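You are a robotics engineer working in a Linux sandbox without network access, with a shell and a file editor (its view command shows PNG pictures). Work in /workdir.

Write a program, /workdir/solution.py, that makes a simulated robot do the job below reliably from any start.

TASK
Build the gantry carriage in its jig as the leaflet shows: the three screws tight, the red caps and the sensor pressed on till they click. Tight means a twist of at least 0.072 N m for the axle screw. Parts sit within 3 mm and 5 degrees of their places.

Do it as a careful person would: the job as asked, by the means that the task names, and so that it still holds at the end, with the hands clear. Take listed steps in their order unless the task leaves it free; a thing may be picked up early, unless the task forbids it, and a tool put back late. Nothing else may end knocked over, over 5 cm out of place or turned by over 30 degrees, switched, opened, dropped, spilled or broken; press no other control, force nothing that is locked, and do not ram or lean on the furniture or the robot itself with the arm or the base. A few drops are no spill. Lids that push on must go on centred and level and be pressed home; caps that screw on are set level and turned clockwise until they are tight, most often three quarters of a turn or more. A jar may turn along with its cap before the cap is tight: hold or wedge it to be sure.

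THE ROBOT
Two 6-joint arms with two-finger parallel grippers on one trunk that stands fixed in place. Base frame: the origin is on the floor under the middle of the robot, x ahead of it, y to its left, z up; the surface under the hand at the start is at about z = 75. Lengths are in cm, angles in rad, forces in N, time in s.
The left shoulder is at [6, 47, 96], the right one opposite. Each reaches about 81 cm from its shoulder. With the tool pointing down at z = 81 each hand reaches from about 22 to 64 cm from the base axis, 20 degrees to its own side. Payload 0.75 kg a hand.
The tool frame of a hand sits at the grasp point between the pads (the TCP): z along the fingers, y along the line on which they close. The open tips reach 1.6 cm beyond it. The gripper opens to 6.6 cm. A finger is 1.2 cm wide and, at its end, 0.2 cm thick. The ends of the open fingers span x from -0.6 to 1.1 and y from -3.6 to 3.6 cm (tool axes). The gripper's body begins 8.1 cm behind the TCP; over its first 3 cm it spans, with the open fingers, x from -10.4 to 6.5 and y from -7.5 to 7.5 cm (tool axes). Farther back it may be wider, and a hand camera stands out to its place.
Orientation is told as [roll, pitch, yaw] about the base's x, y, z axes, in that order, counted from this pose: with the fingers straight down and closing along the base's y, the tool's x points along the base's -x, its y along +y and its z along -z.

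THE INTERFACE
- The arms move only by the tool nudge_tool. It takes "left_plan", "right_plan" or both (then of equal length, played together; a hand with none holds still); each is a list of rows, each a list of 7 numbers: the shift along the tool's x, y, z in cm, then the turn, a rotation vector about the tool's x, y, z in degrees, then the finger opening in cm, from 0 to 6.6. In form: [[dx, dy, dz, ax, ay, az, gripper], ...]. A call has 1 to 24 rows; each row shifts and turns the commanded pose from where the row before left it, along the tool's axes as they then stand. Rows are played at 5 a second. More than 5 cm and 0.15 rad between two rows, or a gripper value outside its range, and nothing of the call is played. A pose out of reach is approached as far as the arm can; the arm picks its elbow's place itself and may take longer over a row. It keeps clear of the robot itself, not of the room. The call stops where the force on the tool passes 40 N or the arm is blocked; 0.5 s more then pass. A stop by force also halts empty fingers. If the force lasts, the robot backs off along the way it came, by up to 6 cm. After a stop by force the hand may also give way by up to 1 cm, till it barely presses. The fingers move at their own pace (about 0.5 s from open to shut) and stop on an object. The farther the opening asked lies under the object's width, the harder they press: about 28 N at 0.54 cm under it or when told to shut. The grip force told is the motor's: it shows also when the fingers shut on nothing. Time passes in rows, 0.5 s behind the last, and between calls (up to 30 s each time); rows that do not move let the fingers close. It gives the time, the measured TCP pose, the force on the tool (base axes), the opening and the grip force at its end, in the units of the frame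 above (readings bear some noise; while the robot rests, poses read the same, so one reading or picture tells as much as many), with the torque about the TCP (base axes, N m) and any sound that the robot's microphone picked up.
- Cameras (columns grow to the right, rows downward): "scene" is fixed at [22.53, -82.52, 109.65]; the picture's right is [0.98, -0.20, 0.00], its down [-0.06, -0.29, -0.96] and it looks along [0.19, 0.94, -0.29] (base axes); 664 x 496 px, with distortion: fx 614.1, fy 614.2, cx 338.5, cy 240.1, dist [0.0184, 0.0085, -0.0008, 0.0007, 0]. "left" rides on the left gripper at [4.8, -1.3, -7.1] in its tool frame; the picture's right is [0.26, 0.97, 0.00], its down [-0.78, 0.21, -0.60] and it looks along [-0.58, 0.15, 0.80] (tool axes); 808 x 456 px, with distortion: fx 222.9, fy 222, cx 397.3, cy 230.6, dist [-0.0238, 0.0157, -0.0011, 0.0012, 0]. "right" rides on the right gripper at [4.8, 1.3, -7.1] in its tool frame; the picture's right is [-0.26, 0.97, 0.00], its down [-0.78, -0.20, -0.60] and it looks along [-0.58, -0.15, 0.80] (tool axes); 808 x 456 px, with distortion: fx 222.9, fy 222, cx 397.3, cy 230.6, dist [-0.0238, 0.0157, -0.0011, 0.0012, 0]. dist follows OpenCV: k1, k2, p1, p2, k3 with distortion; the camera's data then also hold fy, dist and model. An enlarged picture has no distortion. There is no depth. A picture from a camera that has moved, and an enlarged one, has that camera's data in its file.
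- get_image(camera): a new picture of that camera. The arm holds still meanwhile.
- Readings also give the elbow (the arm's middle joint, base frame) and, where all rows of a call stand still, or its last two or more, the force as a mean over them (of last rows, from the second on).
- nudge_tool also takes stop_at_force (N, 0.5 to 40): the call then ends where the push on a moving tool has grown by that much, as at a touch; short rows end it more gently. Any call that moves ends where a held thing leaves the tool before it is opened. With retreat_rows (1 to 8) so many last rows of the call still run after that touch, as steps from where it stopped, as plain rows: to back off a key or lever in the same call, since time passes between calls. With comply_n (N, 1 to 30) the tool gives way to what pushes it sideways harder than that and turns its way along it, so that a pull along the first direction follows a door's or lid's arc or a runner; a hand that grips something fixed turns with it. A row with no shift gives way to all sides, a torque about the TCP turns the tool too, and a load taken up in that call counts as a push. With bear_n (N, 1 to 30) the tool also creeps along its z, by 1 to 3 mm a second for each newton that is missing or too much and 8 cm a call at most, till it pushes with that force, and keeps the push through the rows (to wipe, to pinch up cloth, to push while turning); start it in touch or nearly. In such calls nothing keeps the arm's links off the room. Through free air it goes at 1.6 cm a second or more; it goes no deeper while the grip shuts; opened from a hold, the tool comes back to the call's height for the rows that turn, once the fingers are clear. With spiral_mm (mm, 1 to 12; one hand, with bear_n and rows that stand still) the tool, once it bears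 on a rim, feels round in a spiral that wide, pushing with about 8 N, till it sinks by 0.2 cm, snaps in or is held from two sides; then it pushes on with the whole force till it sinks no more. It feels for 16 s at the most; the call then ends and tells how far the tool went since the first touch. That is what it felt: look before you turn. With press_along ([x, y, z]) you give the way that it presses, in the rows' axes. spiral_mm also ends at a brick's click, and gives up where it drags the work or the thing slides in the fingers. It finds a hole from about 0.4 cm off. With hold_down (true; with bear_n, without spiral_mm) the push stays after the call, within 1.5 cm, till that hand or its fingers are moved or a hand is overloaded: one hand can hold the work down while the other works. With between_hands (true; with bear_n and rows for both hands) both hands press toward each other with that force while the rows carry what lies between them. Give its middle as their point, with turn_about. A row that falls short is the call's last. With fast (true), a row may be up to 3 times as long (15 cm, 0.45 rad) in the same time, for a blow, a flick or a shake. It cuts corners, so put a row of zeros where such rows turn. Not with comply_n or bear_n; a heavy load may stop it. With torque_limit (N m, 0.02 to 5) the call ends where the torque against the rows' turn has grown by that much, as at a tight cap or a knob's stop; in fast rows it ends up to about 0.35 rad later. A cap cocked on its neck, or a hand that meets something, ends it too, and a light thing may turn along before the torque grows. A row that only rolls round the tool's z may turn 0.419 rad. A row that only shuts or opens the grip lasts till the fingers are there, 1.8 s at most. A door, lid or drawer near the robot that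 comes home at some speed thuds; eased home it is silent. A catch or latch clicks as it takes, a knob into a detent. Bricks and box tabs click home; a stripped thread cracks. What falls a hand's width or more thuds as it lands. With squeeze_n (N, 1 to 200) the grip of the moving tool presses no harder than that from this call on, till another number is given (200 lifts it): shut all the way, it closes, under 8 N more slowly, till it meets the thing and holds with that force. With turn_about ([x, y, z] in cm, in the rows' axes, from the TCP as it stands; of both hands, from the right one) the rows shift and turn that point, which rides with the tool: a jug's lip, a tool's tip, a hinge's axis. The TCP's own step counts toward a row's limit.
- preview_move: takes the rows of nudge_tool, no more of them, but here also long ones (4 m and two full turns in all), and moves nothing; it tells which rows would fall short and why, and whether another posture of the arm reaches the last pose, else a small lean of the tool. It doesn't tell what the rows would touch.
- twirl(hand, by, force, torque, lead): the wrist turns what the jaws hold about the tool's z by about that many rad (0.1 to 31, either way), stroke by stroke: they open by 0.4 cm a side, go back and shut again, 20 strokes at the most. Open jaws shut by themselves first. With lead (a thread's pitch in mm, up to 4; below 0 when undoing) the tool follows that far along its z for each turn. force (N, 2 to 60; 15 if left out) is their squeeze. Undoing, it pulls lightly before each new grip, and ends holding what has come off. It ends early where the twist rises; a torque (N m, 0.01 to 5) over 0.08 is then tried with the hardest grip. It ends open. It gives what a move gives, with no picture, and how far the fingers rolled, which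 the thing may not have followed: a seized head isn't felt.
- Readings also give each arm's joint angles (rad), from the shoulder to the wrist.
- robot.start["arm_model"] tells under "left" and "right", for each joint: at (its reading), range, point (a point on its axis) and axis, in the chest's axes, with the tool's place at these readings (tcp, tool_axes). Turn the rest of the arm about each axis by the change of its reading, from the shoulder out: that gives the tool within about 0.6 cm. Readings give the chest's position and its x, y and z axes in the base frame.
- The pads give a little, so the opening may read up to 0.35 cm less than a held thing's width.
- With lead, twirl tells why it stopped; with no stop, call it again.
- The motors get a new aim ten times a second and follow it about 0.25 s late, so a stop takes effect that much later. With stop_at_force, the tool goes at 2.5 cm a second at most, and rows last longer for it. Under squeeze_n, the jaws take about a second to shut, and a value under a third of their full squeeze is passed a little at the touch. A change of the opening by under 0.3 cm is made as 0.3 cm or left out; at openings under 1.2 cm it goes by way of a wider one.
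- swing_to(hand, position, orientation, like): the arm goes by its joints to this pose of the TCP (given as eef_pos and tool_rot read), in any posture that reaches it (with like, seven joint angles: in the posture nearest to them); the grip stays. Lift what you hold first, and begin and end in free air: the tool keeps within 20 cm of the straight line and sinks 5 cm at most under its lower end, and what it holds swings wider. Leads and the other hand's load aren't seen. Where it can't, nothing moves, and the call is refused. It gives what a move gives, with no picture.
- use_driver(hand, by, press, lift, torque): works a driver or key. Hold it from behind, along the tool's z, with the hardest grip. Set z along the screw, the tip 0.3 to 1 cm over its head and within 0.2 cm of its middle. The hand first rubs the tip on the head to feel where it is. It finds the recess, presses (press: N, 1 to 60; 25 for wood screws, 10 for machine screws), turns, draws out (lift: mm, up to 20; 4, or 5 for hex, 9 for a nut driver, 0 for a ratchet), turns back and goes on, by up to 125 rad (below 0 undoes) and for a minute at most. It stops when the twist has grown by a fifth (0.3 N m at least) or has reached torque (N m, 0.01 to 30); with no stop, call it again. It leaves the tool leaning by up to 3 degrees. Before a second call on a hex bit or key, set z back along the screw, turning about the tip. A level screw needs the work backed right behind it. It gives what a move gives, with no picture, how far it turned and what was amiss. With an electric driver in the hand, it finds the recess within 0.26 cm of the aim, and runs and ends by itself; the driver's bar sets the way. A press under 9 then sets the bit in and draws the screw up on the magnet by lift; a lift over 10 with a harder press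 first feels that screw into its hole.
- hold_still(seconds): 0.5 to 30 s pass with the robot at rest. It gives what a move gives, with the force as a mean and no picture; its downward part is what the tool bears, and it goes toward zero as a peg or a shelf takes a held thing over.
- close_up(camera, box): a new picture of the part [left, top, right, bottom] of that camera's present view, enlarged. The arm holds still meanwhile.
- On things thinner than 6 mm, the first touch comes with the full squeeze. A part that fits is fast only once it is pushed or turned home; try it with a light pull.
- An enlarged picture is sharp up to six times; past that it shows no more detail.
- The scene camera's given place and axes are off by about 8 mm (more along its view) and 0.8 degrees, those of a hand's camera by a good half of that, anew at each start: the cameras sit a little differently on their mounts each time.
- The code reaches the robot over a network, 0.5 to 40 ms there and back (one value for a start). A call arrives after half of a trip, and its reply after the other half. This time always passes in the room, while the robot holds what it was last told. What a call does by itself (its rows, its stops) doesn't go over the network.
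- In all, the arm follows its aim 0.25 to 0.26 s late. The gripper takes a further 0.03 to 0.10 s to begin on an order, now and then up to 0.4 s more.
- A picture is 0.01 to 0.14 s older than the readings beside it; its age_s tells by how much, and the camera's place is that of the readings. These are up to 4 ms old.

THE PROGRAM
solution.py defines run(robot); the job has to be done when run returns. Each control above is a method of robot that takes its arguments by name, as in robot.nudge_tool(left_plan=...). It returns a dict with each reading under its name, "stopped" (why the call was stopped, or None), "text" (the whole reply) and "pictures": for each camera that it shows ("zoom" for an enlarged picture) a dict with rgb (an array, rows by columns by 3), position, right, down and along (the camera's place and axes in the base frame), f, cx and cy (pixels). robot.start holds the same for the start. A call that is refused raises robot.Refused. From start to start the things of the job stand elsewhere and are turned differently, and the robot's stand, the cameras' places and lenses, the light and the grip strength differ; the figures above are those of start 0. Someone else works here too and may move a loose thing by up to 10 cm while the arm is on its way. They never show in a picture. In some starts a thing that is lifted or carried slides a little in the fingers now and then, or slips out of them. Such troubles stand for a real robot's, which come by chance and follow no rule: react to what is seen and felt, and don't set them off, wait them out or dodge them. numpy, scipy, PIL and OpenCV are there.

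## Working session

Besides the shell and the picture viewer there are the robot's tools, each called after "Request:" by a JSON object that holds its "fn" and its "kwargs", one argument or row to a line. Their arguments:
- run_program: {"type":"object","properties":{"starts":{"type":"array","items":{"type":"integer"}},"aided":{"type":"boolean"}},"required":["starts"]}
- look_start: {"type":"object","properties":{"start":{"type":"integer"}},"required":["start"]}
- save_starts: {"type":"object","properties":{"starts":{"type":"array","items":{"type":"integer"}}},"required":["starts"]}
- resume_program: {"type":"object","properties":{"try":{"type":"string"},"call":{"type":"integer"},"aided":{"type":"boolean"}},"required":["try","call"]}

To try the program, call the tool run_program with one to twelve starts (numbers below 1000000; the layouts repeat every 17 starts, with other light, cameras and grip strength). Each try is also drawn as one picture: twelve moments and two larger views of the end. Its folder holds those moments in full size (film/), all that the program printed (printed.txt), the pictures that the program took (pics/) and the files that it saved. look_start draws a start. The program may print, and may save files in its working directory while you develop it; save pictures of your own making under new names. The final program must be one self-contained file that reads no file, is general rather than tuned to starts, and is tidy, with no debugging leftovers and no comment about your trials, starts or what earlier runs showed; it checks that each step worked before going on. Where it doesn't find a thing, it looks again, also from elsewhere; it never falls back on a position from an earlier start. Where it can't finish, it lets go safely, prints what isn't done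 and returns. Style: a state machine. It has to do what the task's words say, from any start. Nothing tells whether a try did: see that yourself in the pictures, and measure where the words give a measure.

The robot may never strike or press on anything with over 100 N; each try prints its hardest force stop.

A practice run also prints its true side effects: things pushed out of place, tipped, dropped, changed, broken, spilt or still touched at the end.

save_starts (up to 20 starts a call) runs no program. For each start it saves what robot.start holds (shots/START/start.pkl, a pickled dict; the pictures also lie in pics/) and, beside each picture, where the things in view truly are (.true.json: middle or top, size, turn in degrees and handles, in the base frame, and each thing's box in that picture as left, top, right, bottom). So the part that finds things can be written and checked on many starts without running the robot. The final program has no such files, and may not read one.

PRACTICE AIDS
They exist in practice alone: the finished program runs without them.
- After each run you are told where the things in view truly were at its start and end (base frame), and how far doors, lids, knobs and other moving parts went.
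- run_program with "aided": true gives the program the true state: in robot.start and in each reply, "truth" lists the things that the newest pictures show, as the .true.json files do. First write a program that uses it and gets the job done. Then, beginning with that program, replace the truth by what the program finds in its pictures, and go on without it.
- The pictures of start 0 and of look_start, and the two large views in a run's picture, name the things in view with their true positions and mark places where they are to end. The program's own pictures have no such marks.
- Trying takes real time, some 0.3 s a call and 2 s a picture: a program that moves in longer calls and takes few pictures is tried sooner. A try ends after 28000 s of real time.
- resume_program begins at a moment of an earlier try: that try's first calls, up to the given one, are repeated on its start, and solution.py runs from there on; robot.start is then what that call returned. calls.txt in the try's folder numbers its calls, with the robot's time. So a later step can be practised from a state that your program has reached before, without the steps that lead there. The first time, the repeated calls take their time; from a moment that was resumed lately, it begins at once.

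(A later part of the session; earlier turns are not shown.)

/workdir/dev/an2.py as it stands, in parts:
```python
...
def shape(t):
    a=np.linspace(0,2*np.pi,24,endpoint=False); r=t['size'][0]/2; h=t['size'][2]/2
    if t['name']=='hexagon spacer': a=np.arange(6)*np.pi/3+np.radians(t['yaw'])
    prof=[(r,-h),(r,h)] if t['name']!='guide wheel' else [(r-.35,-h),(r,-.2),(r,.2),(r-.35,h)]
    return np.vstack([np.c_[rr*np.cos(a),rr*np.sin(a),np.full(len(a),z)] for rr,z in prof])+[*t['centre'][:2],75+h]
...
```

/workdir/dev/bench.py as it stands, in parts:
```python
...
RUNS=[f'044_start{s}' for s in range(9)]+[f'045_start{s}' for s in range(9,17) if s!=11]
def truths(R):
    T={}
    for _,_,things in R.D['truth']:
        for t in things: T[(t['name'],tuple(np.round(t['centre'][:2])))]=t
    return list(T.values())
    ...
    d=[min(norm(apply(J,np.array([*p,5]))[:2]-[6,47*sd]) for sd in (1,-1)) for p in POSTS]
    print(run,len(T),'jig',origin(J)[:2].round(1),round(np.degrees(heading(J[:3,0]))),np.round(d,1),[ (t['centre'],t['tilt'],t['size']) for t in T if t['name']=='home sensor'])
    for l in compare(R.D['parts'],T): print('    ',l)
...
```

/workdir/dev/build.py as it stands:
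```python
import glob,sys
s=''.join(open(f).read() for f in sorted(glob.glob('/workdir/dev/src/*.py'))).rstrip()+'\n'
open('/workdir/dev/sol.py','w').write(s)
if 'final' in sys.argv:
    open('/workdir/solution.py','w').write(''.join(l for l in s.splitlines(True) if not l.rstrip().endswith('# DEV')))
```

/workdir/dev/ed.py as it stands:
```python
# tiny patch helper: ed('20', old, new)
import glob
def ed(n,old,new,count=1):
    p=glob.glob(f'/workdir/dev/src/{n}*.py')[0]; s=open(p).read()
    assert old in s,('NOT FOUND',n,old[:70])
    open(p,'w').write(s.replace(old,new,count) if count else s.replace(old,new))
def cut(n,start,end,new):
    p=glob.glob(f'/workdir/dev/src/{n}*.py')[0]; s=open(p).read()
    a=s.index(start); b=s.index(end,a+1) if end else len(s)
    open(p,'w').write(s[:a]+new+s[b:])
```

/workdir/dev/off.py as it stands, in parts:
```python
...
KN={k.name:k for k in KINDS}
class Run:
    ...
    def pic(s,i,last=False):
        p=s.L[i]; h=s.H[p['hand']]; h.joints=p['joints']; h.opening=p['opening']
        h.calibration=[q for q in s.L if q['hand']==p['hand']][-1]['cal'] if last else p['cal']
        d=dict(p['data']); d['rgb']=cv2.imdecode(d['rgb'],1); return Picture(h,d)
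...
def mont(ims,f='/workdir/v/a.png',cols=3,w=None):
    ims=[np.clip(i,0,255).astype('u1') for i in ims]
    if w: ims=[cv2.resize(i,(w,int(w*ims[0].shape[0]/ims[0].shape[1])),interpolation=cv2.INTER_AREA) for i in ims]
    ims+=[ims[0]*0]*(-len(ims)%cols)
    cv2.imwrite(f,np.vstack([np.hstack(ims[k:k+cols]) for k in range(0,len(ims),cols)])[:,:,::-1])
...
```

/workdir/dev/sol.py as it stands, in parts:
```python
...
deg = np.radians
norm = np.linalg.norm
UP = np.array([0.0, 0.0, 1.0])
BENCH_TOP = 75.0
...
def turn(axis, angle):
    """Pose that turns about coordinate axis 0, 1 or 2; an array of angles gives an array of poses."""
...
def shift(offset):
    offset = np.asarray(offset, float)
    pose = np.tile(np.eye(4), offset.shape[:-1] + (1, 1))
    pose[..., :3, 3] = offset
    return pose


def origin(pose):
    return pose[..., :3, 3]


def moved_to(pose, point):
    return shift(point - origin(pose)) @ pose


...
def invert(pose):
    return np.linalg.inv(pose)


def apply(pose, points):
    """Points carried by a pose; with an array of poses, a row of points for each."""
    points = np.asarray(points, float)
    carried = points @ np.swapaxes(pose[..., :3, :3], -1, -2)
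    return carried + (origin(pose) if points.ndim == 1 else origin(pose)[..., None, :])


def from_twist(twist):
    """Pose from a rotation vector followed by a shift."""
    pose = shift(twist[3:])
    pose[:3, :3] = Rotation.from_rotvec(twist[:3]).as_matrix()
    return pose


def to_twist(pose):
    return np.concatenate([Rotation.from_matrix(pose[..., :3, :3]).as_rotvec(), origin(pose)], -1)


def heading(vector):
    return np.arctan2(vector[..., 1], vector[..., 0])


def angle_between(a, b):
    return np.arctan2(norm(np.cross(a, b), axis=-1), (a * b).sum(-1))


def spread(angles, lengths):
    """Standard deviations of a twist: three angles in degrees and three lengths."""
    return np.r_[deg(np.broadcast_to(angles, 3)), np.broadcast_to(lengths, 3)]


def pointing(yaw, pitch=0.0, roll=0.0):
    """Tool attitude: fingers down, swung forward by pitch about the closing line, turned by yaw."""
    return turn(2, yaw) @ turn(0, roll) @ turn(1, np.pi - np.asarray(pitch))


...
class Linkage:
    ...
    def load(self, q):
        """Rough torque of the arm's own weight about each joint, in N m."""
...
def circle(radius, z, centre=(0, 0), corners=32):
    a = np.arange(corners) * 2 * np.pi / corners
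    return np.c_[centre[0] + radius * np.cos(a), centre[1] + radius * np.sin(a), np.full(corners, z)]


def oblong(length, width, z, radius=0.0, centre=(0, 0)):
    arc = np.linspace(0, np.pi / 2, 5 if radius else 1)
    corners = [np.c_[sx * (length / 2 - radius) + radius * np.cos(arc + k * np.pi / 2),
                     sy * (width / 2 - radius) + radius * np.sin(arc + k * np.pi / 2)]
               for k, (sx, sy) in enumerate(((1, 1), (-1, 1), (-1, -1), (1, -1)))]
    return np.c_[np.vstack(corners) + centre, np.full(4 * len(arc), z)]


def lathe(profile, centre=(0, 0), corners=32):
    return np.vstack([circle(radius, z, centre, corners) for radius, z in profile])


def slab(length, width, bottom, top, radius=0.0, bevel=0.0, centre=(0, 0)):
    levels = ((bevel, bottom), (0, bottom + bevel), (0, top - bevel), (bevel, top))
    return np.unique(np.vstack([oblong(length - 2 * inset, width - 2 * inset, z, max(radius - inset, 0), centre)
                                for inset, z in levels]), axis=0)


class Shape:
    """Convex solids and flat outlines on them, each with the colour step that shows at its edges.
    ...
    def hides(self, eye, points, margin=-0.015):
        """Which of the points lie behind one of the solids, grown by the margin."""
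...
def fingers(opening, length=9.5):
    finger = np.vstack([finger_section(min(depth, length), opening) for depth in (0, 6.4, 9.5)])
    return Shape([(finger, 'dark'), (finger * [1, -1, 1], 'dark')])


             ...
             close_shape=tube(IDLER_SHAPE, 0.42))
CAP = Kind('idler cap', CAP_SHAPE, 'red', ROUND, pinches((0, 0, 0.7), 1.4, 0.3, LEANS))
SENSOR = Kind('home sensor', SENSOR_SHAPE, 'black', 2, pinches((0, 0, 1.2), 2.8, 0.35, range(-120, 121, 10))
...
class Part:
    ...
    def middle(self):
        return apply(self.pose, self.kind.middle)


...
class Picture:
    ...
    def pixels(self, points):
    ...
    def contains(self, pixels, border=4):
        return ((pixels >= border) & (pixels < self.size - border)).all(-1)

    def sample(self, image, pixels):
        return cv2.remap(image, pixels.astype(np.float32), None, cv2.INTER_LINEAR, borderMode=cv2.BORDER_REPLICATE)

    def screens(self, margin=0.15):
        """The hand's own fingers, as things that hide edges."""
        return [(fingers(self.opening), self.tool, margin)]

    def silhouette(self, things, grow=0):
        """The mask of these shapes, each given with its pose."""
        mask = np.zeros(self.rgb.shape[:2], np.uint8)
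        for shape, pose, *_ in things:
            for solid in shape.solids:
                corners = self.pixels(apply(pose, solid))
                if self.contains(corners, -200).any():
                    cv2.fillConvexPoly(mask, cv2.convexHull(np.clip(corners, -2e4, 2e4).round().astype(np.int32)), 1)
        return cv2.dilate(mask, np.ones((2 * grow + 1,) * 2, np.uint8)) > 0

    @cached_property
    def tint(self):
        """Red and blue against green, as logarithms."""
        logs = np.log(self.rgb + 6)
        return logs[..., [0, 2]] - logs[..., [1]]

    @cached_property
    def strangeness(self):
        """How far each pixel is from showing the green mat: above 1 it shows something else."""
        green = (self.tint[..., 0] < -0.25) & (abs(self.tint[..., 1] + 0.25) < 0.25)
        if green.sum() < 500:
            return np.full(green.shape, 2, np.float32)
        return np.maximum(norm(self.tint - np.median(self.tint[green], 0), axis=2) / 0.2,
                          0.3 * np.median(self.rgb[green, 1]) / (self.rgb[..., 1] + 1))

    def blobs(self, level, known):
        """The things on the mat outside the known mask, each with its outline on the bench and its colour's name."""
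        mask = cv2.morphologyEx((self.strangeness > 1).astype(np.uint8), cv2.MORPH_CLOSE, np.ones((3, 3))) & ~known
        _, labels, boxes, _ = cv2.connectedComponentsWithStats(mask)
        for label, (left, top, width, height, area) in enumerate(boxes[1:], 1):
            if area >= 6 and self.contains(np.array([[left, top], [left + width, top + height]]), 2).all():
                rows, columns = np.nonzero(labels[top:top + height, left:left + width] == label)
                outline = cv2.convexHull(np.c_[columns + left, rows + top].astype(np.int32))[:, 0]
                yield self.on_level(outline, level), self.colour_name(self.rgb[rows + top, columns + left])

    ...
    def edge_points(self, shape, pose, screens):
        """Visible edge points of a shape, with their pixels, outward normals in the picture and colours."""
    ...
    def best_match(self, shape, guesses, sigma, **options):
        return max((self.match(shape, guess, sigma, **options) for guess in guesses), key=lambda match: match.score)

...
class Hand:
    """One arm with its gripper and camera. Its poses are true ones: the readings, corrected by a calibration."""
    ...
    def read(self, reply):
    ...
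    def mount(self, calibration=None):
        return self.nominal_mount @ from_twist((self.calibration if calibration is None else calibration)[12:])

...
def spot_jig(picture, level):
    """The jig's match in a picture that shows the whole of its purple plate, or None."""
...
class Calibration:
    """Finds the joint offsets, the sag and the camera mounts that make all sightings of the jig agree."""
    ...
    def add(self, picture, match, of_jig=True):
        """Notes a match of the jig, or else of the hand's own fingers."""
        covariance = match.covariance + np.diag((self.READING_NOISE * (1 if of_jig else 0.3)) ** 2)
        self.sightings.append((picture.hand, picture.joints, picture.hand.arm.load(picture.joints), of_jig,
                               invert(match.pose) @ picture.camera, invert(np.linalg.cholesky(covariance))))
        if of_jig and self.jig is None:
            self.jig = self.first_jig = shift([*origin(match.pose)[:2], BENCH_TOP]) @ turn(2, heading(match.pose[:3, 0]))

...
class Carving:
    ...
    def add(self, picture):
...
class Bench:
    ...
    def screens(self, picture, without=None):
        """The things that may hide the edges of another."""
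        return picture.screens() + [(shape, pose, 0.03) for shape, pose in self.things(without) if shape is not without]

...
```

View /workdir/v/a.png

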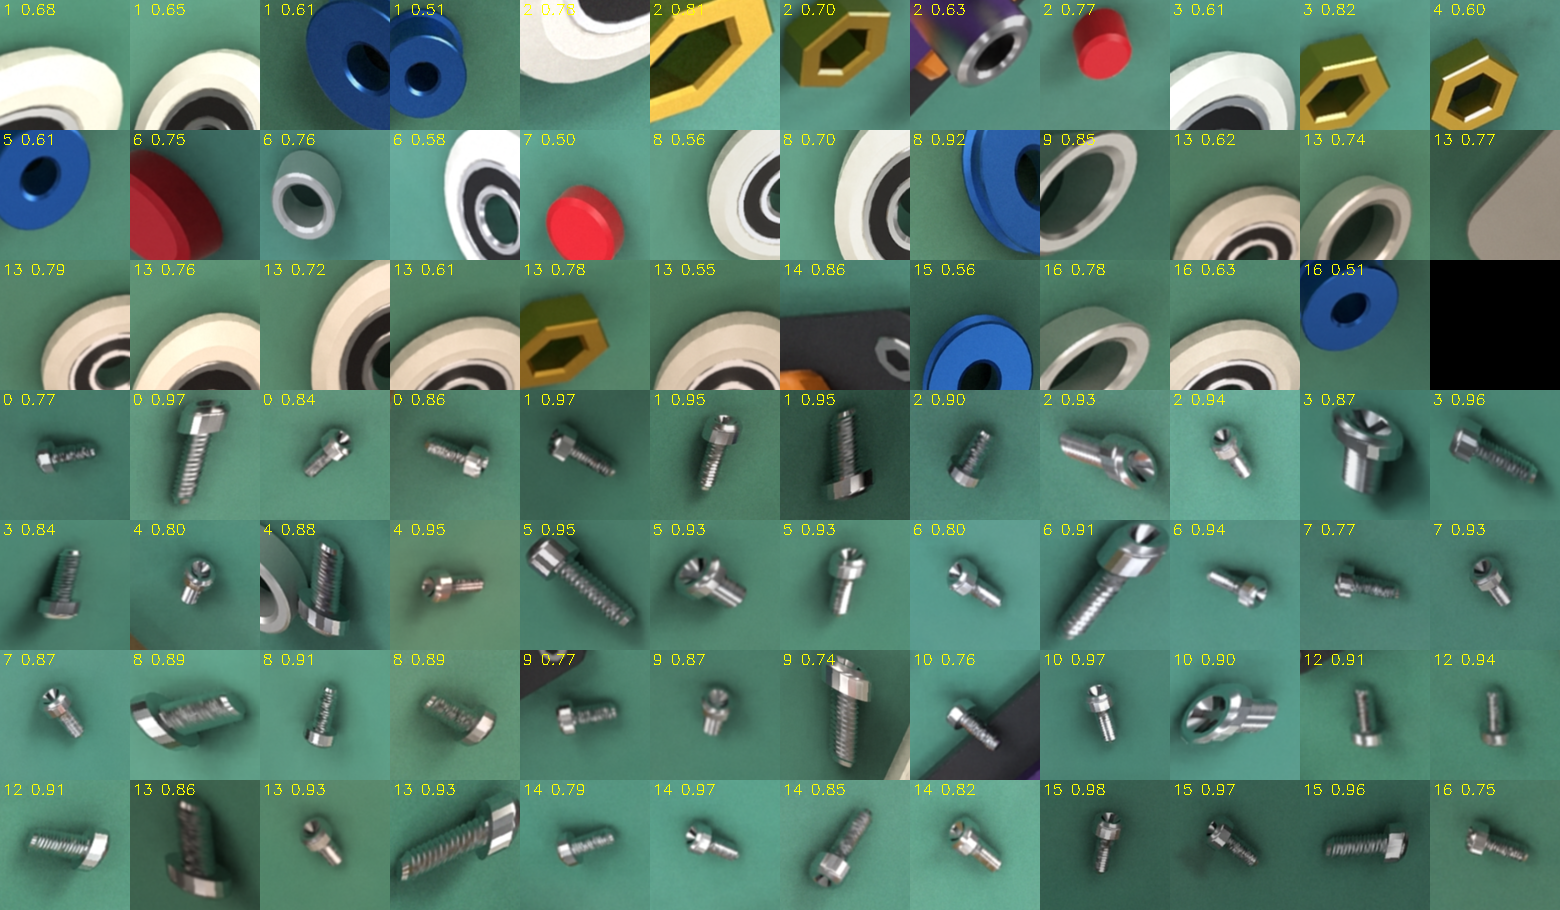

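```bash
cd /workdir/dev; cat > u3.py <<'EOF'
from bench import *
ims=[]
for run,c in (('044_start1',(23.3,32)),('044_start3',(61.3,-7.3)),('045_start10',(58,-33)),('045_start14',(21.3,-32.1)),('044_start3',(51,-10.2))):
    R=Run(run); c=np.r_[c,75.5]; L=[]
    for i,p in enumerate(R.L):
        if np.any(p['data'].get('dist',0)) and p['cal'].any():
            P=R.pic(i); u=P.pixels(c); e=origin(P.camera)
            if P.contains(u): L.append((np.degrees(angle_between(e-c,UP)),norm(e-c),i,P,u))
    L.sort(key=lambda l:l[0]); row=[]
    for a,d,i,P,u in L[:5]:
        im=cv2.resize(cv2.getRectSubPix(P.data['rgb'],(80,80),tuple(map(float,u))),(200,200),interpolation=cv2.INTER_CUBIC)
        cv2.putText(im,f'{run[9:]} #{i} {a:.0f} {d:.0f}',(2,14),0,.5,(255,255,0),1); row.append(im)
    ims+=row+[np.zeros((200,200,3))]*(5-len(row))
mont(ims,cols=5)
ims=[cv2.imread(glob.glob(f'/workdir/shots/{s}/pics/*scene.png')[0])[200:,:,::-1] for s in (8,14,15,10)]
mont(ims,'/workdir/v/b.png',cols=2)
EOF
python3 u3.py
```

```text
(no output)
```

View /workdir/v/a.png

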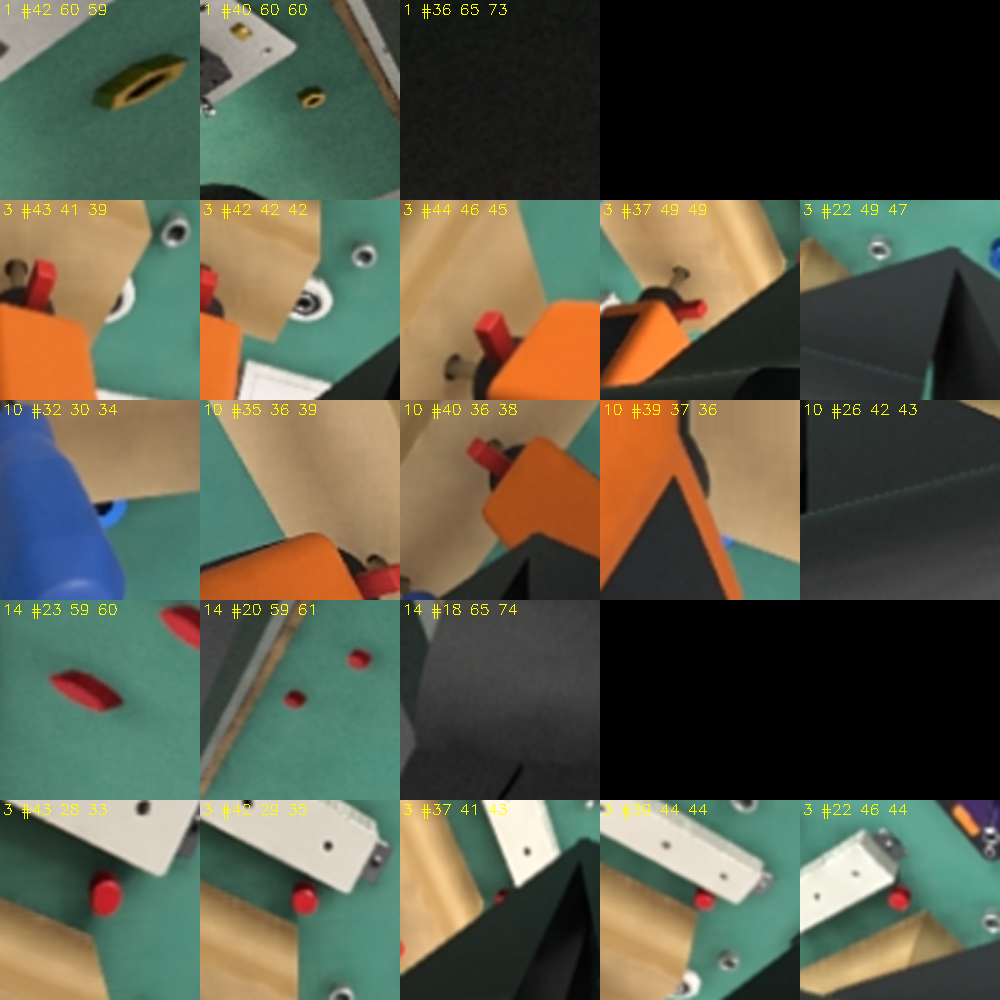

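View /workdir/v/b.png

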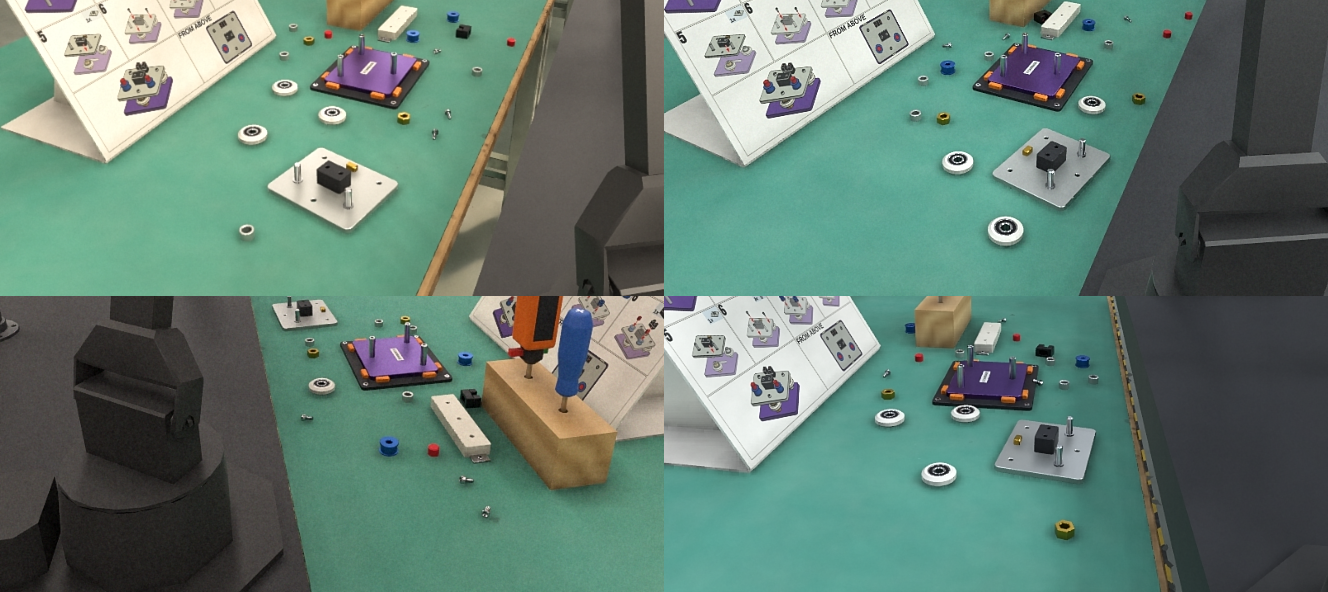

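```bash
cd /workdir/dev; cat > u4.py <<'EOF'
from bench import *
ims=[]
for run in RUNS:
    R=Run(run); H=R.D['heights'][:54,12:112]; k=5
    im=cv2.applyColorMap(np.kron((H*11).astype('u1'),np.ones((k,k),'u1')),cv2.COLORMAP_TURBO)[:,:,::-1].copy(); im[np.kron(H==0,np.ones((k,k)))>0]=40
    px=lambda p:(int((p[1]+50)*k),int((p[0]-18)*k))
    cv2.polylines(im,[np.array([px(p) for p in apply(R.D['jig'],oblong(14.4,16.4,0))])],1,(200,0,200))
    for t in truths(R):
        if t['name'] in KN: cv2.circle(im,px(t['centre']),int(k*t['size'][0]/2),(255,255,255),1); cv2.putText(im,t['name'].split()[-1][:2],px(t['centre']),0,.4,(0,255,0),1)
    for n,p in R.D['parts']:
        if n in('home sensor','idler cap'): cv2.circle(im,px(origin(p)),4,(255,0,0) if 'cap' in n else (0,255,255),-1)
    im=im[::1].copy(); cv2.putText(im,run[9:],(470,260),0,.6,(255,255,0),2); im[-1]=255; im[:,-1]=255; ims.append(im)
mont(ims,cols=4)
EOF
python3 u4.py
```

```text
(no output)
```

View /workdir/v/a.png

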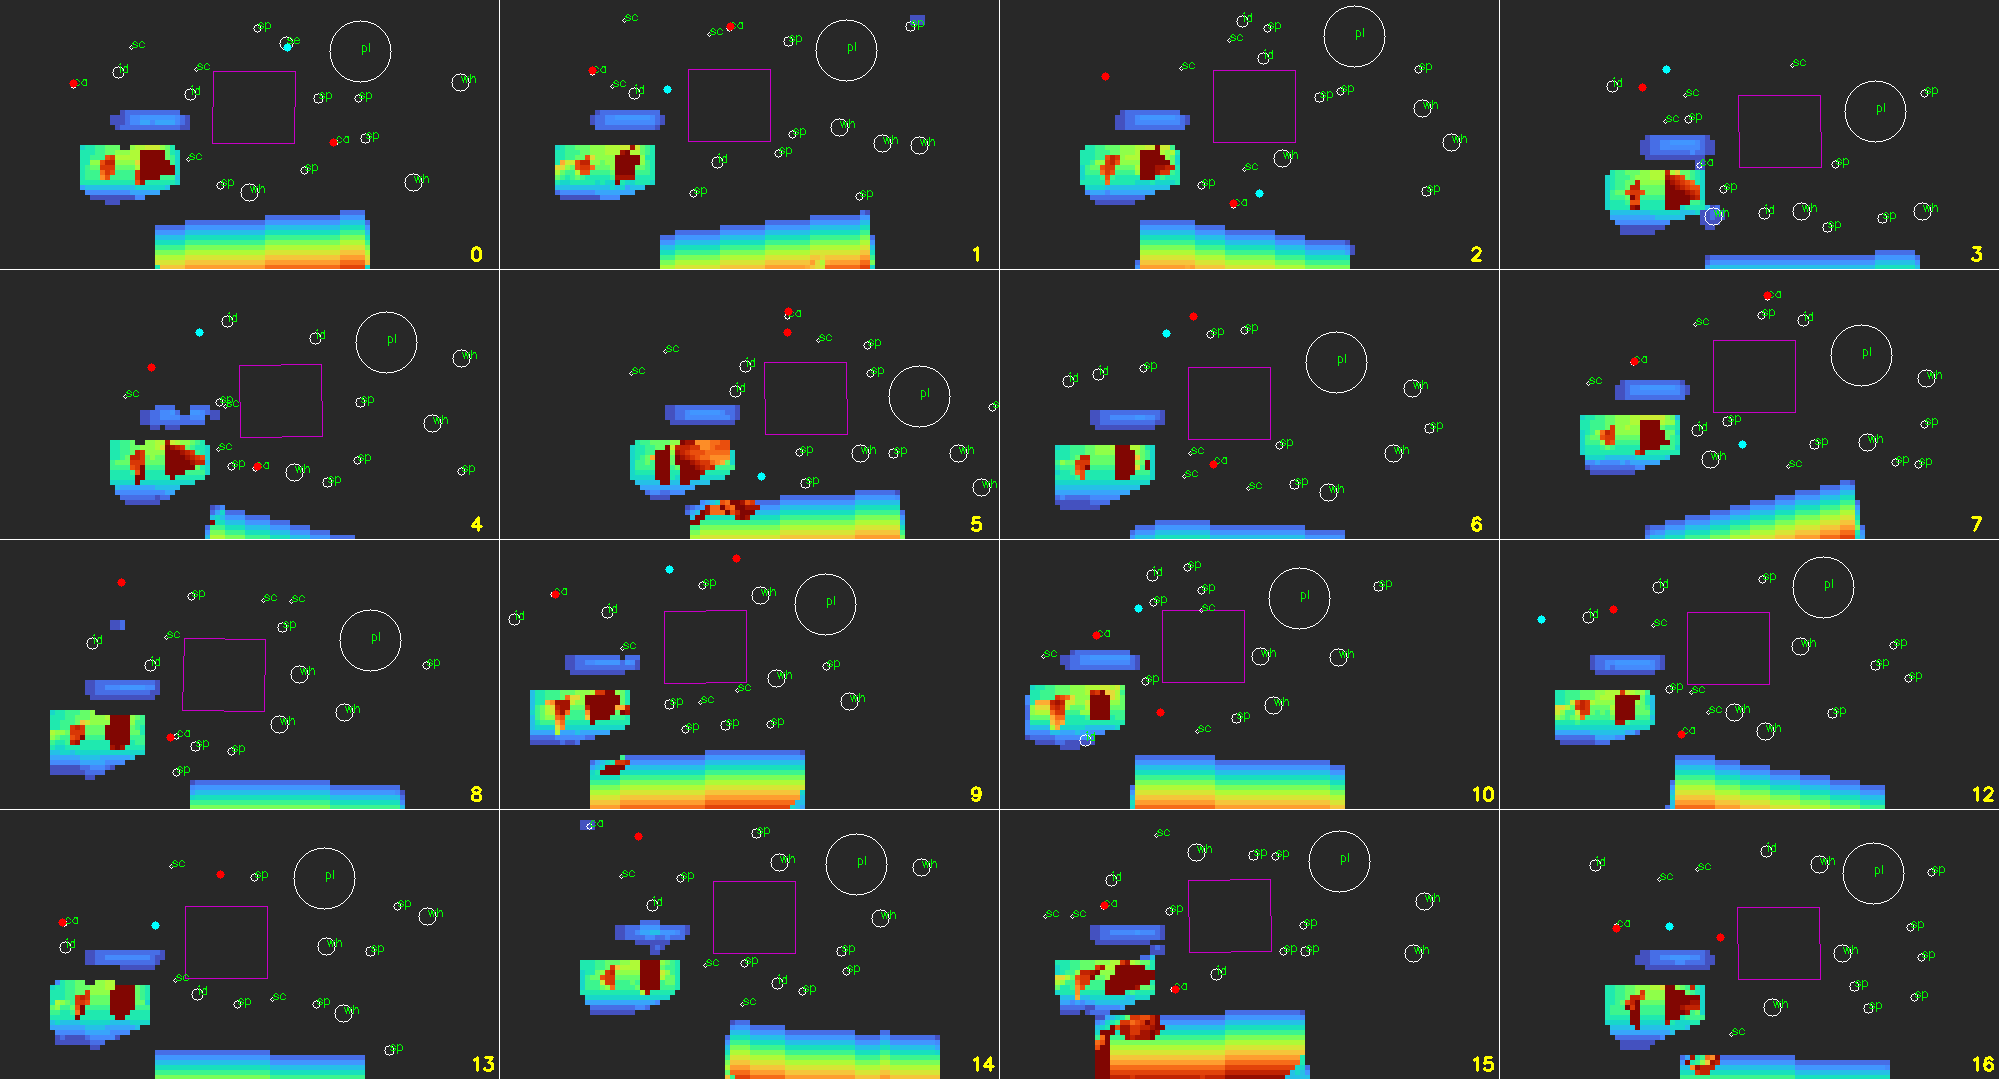

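```bash
cd /workdir/dev; cat > u5.py <<'EOF'
from bench import *
def box(x0,x1,y0,y1,z0,z1): return slab(x1-x0,y1-y0,z0,z1,0,0,((x0+x1)/2,(y0+y1)/2))
exec(open('fix.py').read())
run=sys.argv[1]; R=Run(run); J=R.D['jig']; c=apply(J,np.array([8,-23,6.])); ims=[]
for i,p in enumerate(R.L):
    if np.any(p['data'].get('dist',0)) and p['cal'].any():
        P=R.pic(i); u=P.pixels(c)
        if P.contains(u,40) and norm(c-origin(P.camera))<52 and not fingers(P.opening).hides(apply(invert(P.tool),origin(P.camera)),apply(invert(P.tool),c[None]))[0]:
            k=2; o=np.clip(u-[130,110],0,P.size-[260,220]).astype(int)
            im=cv2.resize(P.data['rgb'][o[1]:o[1]+220,o[0]:o[0]+260],None,fx=k,fy=k,interpolation=cv2.INTER_CUBIC)
            for S in FIX:
                for q in P.edge_points(S,J,[])[1]: cv2.circle(im,tuple(((q-o+.5)*k-.5).round().astype(int).tolist()),1,(255,0,255),-1)
            cv2.putText(im,f'#{i}',(2,14),0,.5,(255,255,0),1); ims.append(im)
print(len(ims)); mont(ims[:6],cols=3)
EOF
cat > fix.py <<'EOF'
FIX=[Shape([(box(8,15,-34,-14.5,0,7.5),'any')]),Shape([(box(1.2,4,-27,-15,0,2.2),'any')]),Shape([(box(9,14,-21.5,-17,11,23),'any')]),Shape([(lathe([(1.4,11),(1.4,20)],(11.5,-29),12),'any')])]
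EOF
python3 u5.py 044_start0
```

```text
7
```

View /workdir/v/a.png

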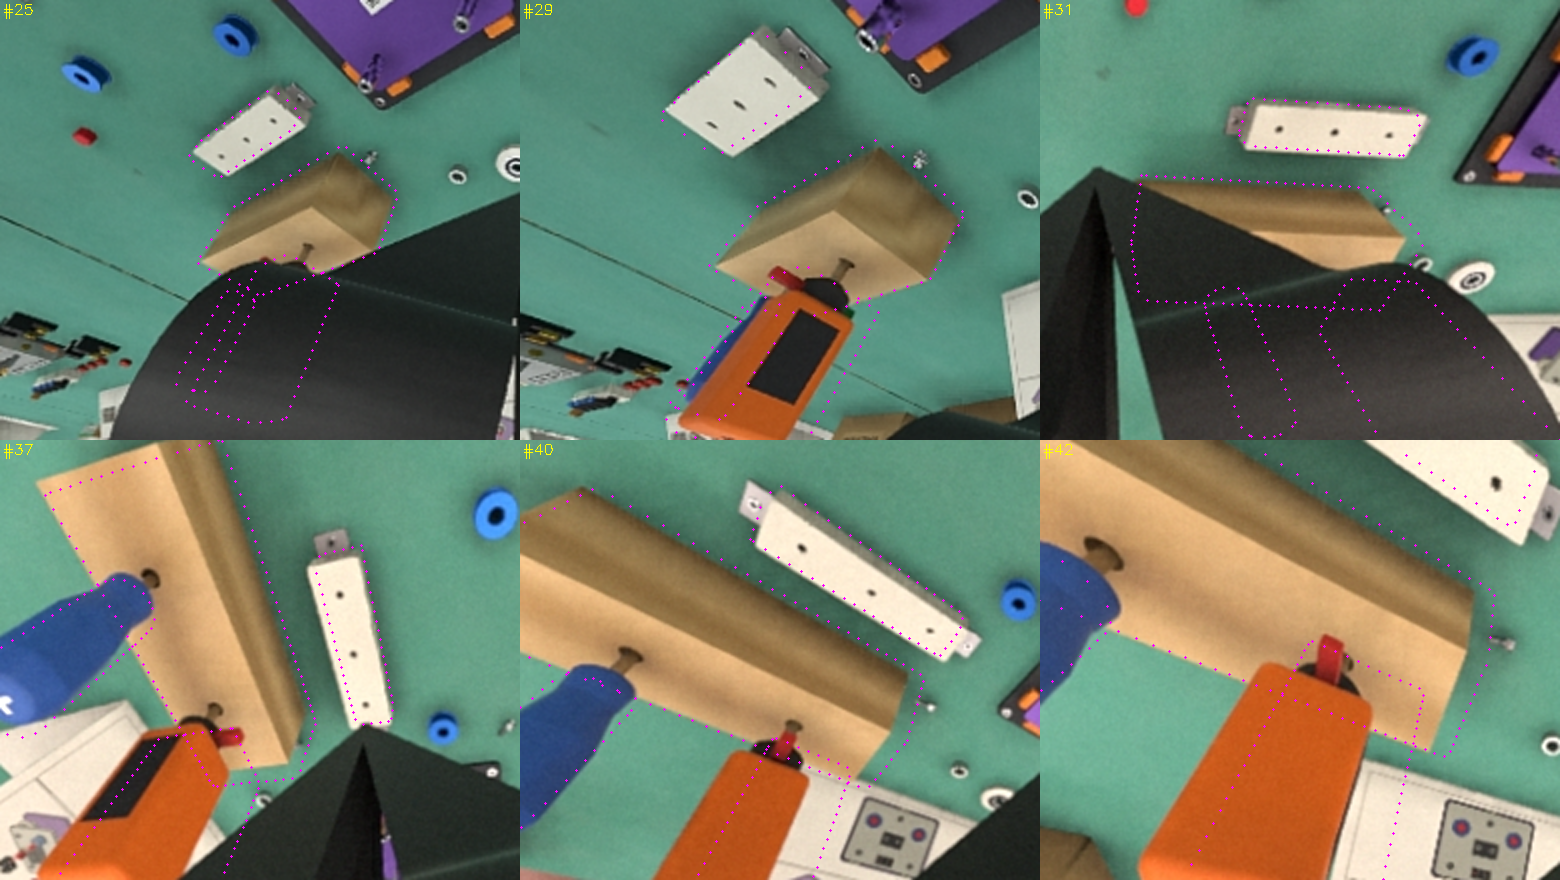

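```bash
cd /workdir/dev; python3 - <<'EOF'
from ed import *
ed('30','''    def blobs(self, level, known):''','''    def slide_onto(self, shape, pose, play):
        """Slides a shape over the bench, by so many cm at most, to cover best what is not mat.

        Returns the slide, and the shares of the shape and of its surroundings that then show as mat.
        """
        eye, level, cell = origin(self.camera), apply(pose, shape.points)[:, 2].mean(), 0.05 + 0.01 * np.ptp(shape.points)
        shadows = [(eye + (points - eye) * (level - eye[2]) / np.minimum(points[:, 2:] - eye[2], -3))[:, :2]
                   for points in (apply(pose, solid) for solid in shape.solids)]
        corner, reach = np.vstack(shadows).min(0) - 6 * cell, int(play / cell)
        inside = np.zeros((np.ptp(np.vstack(shadows), axis=0) / cell + 13).astype(int), np.float32)
        for shadow in shadows:
            cv2.fillConvexPoly(inside, cv2.convexHull((16 * (shadow - corner)[:, ::-1] / cell).astype(np.int32)), 1, 8, 4)
        around = cv2.dilate(inside, cv2.getStructuringElement(cv2.MORPH_ELLIPSE, (11, 11))) - inside
        grid = corner + cell * (np.moveaxis(np.indices(np.add(inside.shape, 2 * reach)), 0, -1) - reach)
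        pixels = self.pixels(np.insert(grid, 2, level, axis=2))
        shown = (self.contains(pixels, 1) & ~self.sample(self.own_fingers, pixels).astype(bool)).astype(np.float32)
        mat = shown * self.sample(np.clip(1.5 - self.strangeness, 0, 1), pixels)
        slides = cell * (np.moveaxis(np.indices((2 * reach + 1,) * 2), 0, -1) - reach)
        votes = cv2.matchTemplate(shown / 2 - mat, inside - around, cv2.TM_CCORR) / around.sum()
        best = np.unravel_index((votes - 0.03 * norm(slides, axis=2)).argmax(), votes.shape)
        shares = (cv2.matchTemplate(mat, region, cv2.TM_CCORR)[best] / region.sum() for region in (inside, around))
        return np.r_[slides[best], 0], *shares

    def blobs(self, level, known):''')
ed('30','''    @cached_property
    def tint(self):''','''    @cached_property
    def own_fingers(self):
        return self.silhouette(self.screens(), 6).astype(np.uint8)

    @cached_property
    def tint(self):''')
EOF
python3 build.py; cat > u6.py <<'EOF'
from bench import *
# how good are alignments, and what does a bundle gain
def wide(R): return [i for i,p in enumerate(R.L) if np.any(p['data'].get('dist',0)) and p['cal'].any()]
def jig_sightings(R):
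    C=Calibration([R.H['left'],R.H['right']])
    for i,p in enumerate(R.L):
        if p['cal'].any(): continue
        P=R.pic(i)
        if p['fits'] and p['fits'][0][0]=='fingers':
            m=P.best_match(fingers(P.opening), P.tool @ shift(np.outer((-0.8, -0.4, 0, 0.4, 0.8), UP)),spread(0.7, 0.4), slide=70, reach=20)
            if m.score>.85: C.add(P,m,False)
        elif m:=spot_jig(P,BENCH_TOP): C.add(P,m)
    return C
if __name__=='__main__':
  for run in sys.argv[1:]:
    R=Run(run); T=truths(R); t0=time.time(); n=0
    parts=[Part(KN[n],p) for n,p in R.D['parts'] if any(t['name']==n and norm((t['centre']-apply(p,KN[n].middle))[:2])<1.7 for t in T)]
    for i in wide(R):
        P=R.pic(i); out=''
        for p in parts:
            if P.contains(P.pixels(p.middle)) and angle_between(origin(P.camera)-p.middle,UP)<deg(55):
                s,a,b=P.slide_onto(p.kind.shape,p.pose,1.5); n+=1
                out+=' %s(%.1f %.1f|%.0f %.0f)'%(p.kind.name.split()[-1][:2],*s[:2],10*a,10*b)
        print(i,out)
    print((time.time()-t0)/n)
EOF
python3 u6.py 044_start8
```

```text
10  sc(0.0 -0.1|4 10) pl(0.0 0.0|0 10) sp(0.1 -0.1|2 9) wh(-0.3 -0.1|0 6) sc(0.1 0.1|4 10) sp(0.0 0.0|0 8) wh(0.0 0.2|0 8) wh(-0.1 0.3|0 8)
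14  wh(0.0 -0.1|0 9) wh(0.1 0.2|0 9)
16  sc(-0.1 -0.4|4 10) pl(0.0 -0.2|0 10) sp(0.0 -0.1|1 10) wh(-0.1 -0.1|0 8) sc(-0.8 0.6|0 2) sp(-1.0 1.0|0 2) wh(0.0 0.0|0 0) sp(0.0 0.0|0 0) wh(1.4 1.4|0 1) sp(0.0 0.0|0 0)
17  sc(-0.1 -0.4|5 10) pl(0.0 -0.2|0 9) sp(0.0 0.0|2 10) wh(-0.2 -0.2|0 8) sc(0.0 -0.2|4 10) sp(0.0 -0.1|0 8) wh(-0.1 0.0|0 8) sp(-0.1 -0.2|2 9) wh(-0.3 0.3|0 5) sc(-0.1 0.0|3 5)
21  wh(-0.2 -0.3|0 9) sp(-0.1 -0.1|0 9) wh(0.0 -0.1|0 9) sp(-0.1 -0.2|2 10) wh(-0.1 0.0|0 8) sp(-0.1 -0.1|0 2) sc(0.1 -0.3|4 10) id(0.1 -1.1|0 7) sp(0.1 -0.1|1 6) ca(-0.3 0.1|1 5)
25  wh(-0.1 -0.2|0 9) wh(-0.1 0.1|0 9) sp(0.1 -0.3|2 9) sc(0.4 0.0|3 8) id(0.1 -1.0|0 8) sp(0.2 -0.1|0 7) ca(-0.1 0.3|0 5)
28  sp(0.0 -0.1|1 9) wh(-0.1 -0.2|0 9)
29  sc(-0.2 -0.1|4 10) sp(-0.2 0.3|0 9) sp(-0.3 0.1|2 10) sp(0.0 0.0|0 0) id(0.0 -0.2|0 8) sc(0.1 -0.1|6 10) id(0.0 -0.2|0 8) sp(0.0 0.0|0 0) ca(0.0 0.0|0 0) sp(0.0 0.0|0 0)
35  sp(-0.1 0.0|2 10) sp(0.0 0.1|0 8) ca(0.1 0.3|1 4) sp(0.0 0.0|-0 0)
37  sc(0.0 0.0|0 0) sc(0.0 0.0|0 0) sp(0.0 0.0|0 0) wh(0.0 0.0|0 0) sp(-0.1 0.0|1 9) wh(0.0 0.0|0 0) sp(0.0 0.0|0 0) id(0.1 -0.2|0 9) sc(0.1 -0.1|4 10) id(0.1 -0.3|0 8) sp(0.1 -0.2|1 5) ca(-0.3 -0.1|0 5) sp(0.0 -0.1|2 9)
40  sc(-0.1 -0.4|3 9) sc(-0.1 -0.1|4 10) sp(-0.9 -0.3|0 2) wh(0.0 0.0|0 0) sp(-0.1 0.0|1 9) wh(0.0 0.0|0 0) sp(0.0 0.0|0 0) id(0.2 -0.2|0 6) sc(0.1 -0.1|2 9) id(0.2 -0.4|0 8) sp(0.1 0.1|0 7) ca(-0.3 0.1|0 5) sp(0.0 0.0|2 9)
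43  sc(-0.1 -0.3|4 10) pl(-0.2 0.0|0 9) wh(-0.4 -0.2|0 4) sc(-0.1 -0.1|2 6) sp(-0.1 0.2|0 9) wh(0.0 0.0|0 8) wh(-0.3 0.0|0 4) sp(0.2 -0.1|1 4) sp(0.3 0.1|0 8) ca(-0.1 0.0|0 6) sp(0.1 -0.1|2 9)
45  wh(-0.2 -0.4|0 8) wh(-0.1 -0.2|0 9) wh(-0.1 -0.2|0 8) sp(0.1 -0.1|2 10) sp(0.1 -0.1|0 8) ca(0.0 0.0|0 5) sp(0.1 -0.2|2 10)
46  sp(-0.1 -0.1|2 10) id(0.0 -0.2|0 9) id(0.0 -0.5|0 6) sp(0.0 0.1|0 8) ca(0.2 0.1|0 6) sp(-0.1 -0.1|2 10)
0.004017768707950558
```

```bash
cd /workdir/dev; cat > u7.py <<'EOF'
from u6 import *
def solve(C,obs,marks,fixed=None,prior=3.0):
    groups = [[np.array(column) for column in zip(*(s[1:] for s in C.sightings if s[0] is hand))] for hand in C.hands]
    og=[[np.array(c) for c in zip(*(o[1:] for o in obs if o[0] is hand))] for hand in C.hands]
    scale = np.r_[Hand.CALIBRATION_SPREAD, Hand.CALIBRATION_SPREAD, spread((0.05, 0.05, 10), (10, 10, 0.15)),np.full(2*len(marks),prior)]
    def misfits(u):
        *cals, move, dm = np.split(u * scale, [18, 36,42]); res=[u]; M=marks+np.c_[dm.reshape(-1,2),np.zeros(len(marks))]
        for hand, c, g, o in zip(C.hands, cals, groups, og):
            joints, loads, of_jig, cameras, weights = g
            tools = hand.arm.pose(joints + c[:6] + c[6:12] * loads)
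            things = np.where(of_jig[:, None, None], C.first_jig @ from_twist(move), tools)
            res.append((weights @ to_twist(cameras @ invert(tools @ hand.mount(c)) @ things)[..., None]).ravel())
            if o:
                joints,loads,k,ray=o; cam=hand.arm.pose(joints + c[:6] + c[6:12] * loads)@hand.mount(c)
                v=np.einsum('nji,nj->ni',cam[:,:3,:3],M[k]-origin(cam)); res.append((v/norm(v,axis=1)[:,None]-ray).ravel()/deg(0.2))
        return np.concatenate(res)
    f=least_squares(misfits,np.zeros(len(scale)),loss='soft_l1',f_scale=2.5); x=f.x*scale
    return x[:18],x[18:36],x[39:42],np.sqrt(np.mean(f.fun[len(scale):]**2))
for run in sys.argv[1:] or RUNS:
    R=Run(run); T=truths(R); C=jig_sightings(R); parts=[]; tr=[]
    for n,p in R.D['parts']:
        for t in T:
            if t['name']==n and n!='axle screw' and norm((t['centre']-apply(p,KN[n].middle))[:2])<1.7 and not any(t is q for q in tr): parts.append(Part(KN[n],p)); tr.append(t); break
    obs=[]
    for i in wide(R):
        P=R.pic(i)
        for k,p in enumerate(parts):
            if P.contains(P.pixels(p.middle)) and angle_between(origin(P.camera)-p.middle,UP)<deg(55):
                s,a,b=P.slide_onto(p.kind.shape,p.pose,1.5)
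                if a<.3 and b>.75: v=apply(invert(P.camera),p.middle+s); obs.append((P.hand,P.joints,P.hand.arm.load(P.joints),k,v/norm(v)))
    M=np.array([[*p.middle[:2],75+p.kind.middle[2]] for p in parts]); MT=np.c_[[t['centre'][:2] for t in tr],M[:,2]]
    t0=time.time(); A=solve(C,[],M); B=solve(C,obs,M); t1=time.time(); G=solve(C,obs,MT,prior=0.04)
    out=''
    for S in (A,B):
        E=[]
        for h,c,g in zip(C.hands,S[:2],G[:2]):
            for x,y in ((25,0),(25,35),(42,0),(42,25),(56,10),(58,35)):
                for roll in (-2,0,2):
                    q=h.arm.solve(moved_to(pointing(heading(np.array([x-6,(y-47)*h.side])),deg(15))@turn(2,roll),np.array([x,y*h.side,77.])))
                    a,b=(h.arm.pose(q+k[:6]+k[6:12]*h.arm.load(q)) for k in (c,g))
                    E.append([*(apply(a,TIP)-apply(b,TIP)),np.degrees(norm(to_twist(a@invert(b))[:2]))])
        E=np.array(E); out+=' | xy %.2f z %5.2f sd %.2f max %.2f tilt %.1f rms %.2f'%(np.nanmean(norm(E[:,:2],axis=1)),np.nanmean(E[:,2]),np.nanstd(E[:,2]),np.nanmax(abs(E[:,2])),np.nanmean(E[:,3]),S[3])
    print(run[9:].ljust(2),len(obs),out,'| %.2f %.1fs'%(G[3],t1-t0))
EOF
python3 u7.py
```

```text
0  42  | xy 0.13 z  0.24 sd 0.08 max 0.35 tilt 0.1 rms 0.64 | xy 0.26 z  0.04 sd 0.07 max 0.11 tilt 0.1 rms 0.56 | 0.64 1.2s
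1  45  | xy 0.38 z  0.12 sd 0.02 max 0.14 tilt 0.1 rms 1.31 | xy 0.26 z  0.02 sd 0.01 max 0.03 tilt 0.1 rms 0.80 | 0.87 0.9s
2  29  | xy 0.29 z  0.13 sd 0.04 max 0.18 tilt 0.1 rms 0.67 | xy 0.20 z  0.01 sd 0.02 max 0.05 tilt 0.1 rms 0.51 | 0.58 1.0s
3  37  | xy 0.23 z  0.13 sd 0.07 max 0.20 tilt 0.1 rms 0.83 | xy 0.12 z  0.01 sd 0.03 max 0.05 tilt 0.0 rms 0.59 | 0.62 1.0s
4  37  | xy 0.51 z  0.15 sd 0.14 max 0.36 tilt 0.2 rms 1.38 | xy 0.21 z -0.02 sd 0.05 max 0.08 tilt 0.1 rms 0.91 | 0.96 0.9s
5  39  | xy 0.81 z -0.05 sd 0.16 max 0.27 tilt 0.3 rms 1.23 | xy 0.79 z -0.05 sd 0.15 max 0.26 tilt 0.3 rms 0.78 | 1.20 1.1s
6  45  | xy 0.26 z -0.07 sd 0.04 max 0.14 tilt 0.2 rms 1.20 | xy 0.44 z  0.02 sd 0.11 max 0.17 tilt 0.1 rms 0.82 | 1.03 1.2s
7  51  | xy 0.25 z -0.01 sd 0.05 max 0.10 tilt 0.1 rms 1.40 | xy 0.24 z -0.03 sd 0.06 max 0.13 tilt 0.1 rms 0.80 | 0.84 1.2s
8  55  | xy 1.03 z -0.00 sd 0.25 max 0.37 tilt 0.2 rms 1.25 | xy 0.91 z -0.01 sd 0.21 max 0.30 tilt 0.2 rms 0.71 | 1.04 1.0s
9  46  | xy 0.35 z  0.18 sd 0.07 max 0.26 tilt 0.1 rms 1.01 | xy 0.38 z  0.01 sd 0.11 max 0.16 tilt 0.1 rms 0.64 | 0.72 1.0s
10 42  | xy 0.11 z  0.10 sd 0.02 max 0.15 tilt 0.1 rms 1.22 | xy 0.07 z -0.03 sd 0.02 max 0.07 tilt 0.1 rms 0.77 | 0.79 1.0s
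12 35  | xy 0.21 z  0.12 sd 0.04 max 0.18 tilt 0.1 rms 1.32 | xy 0.15 z  0.01 sd 0.02 max 0.03 tilt 0.0 rms 0.88 | 0.91 1.0s
13 44  | xy 0.48 z  0.09 sd 0.14 max 0.27 tilt 0.1 rms 1.03 | xy 0.44 z  0.03 sd 0.12 max 0.19 tilt 0.1 rms 0.69 | 0.77 1.0s
14 43  | xy 0.17 z  0.08 sd 0.03 max 0.13 tilt 0.1 rms 1.19 | xy 0.20 z -0.03 sd 0.04 max 0.08 tilt 0.1 rms 0.79 | 0.83 0.7s
15 33  | xy 0.38 z  0.21 sd 0.07 max 0.29 tilt 0.1 rms 1.66 | xy 0.54 z  0.07 sd 0.10 max 0.17 tilt 0.1 rms 1.16 | 1.28 1.1s
16 39  | xy 0.23 z  0.13 sd 0.05 max 0.22 tilt 0.2 rms 1.03 | xy 0.42 z  0.04 sd 0.06 max 0.12 tilt 0.2 rms 0.67 | 0.78 1.1s
```

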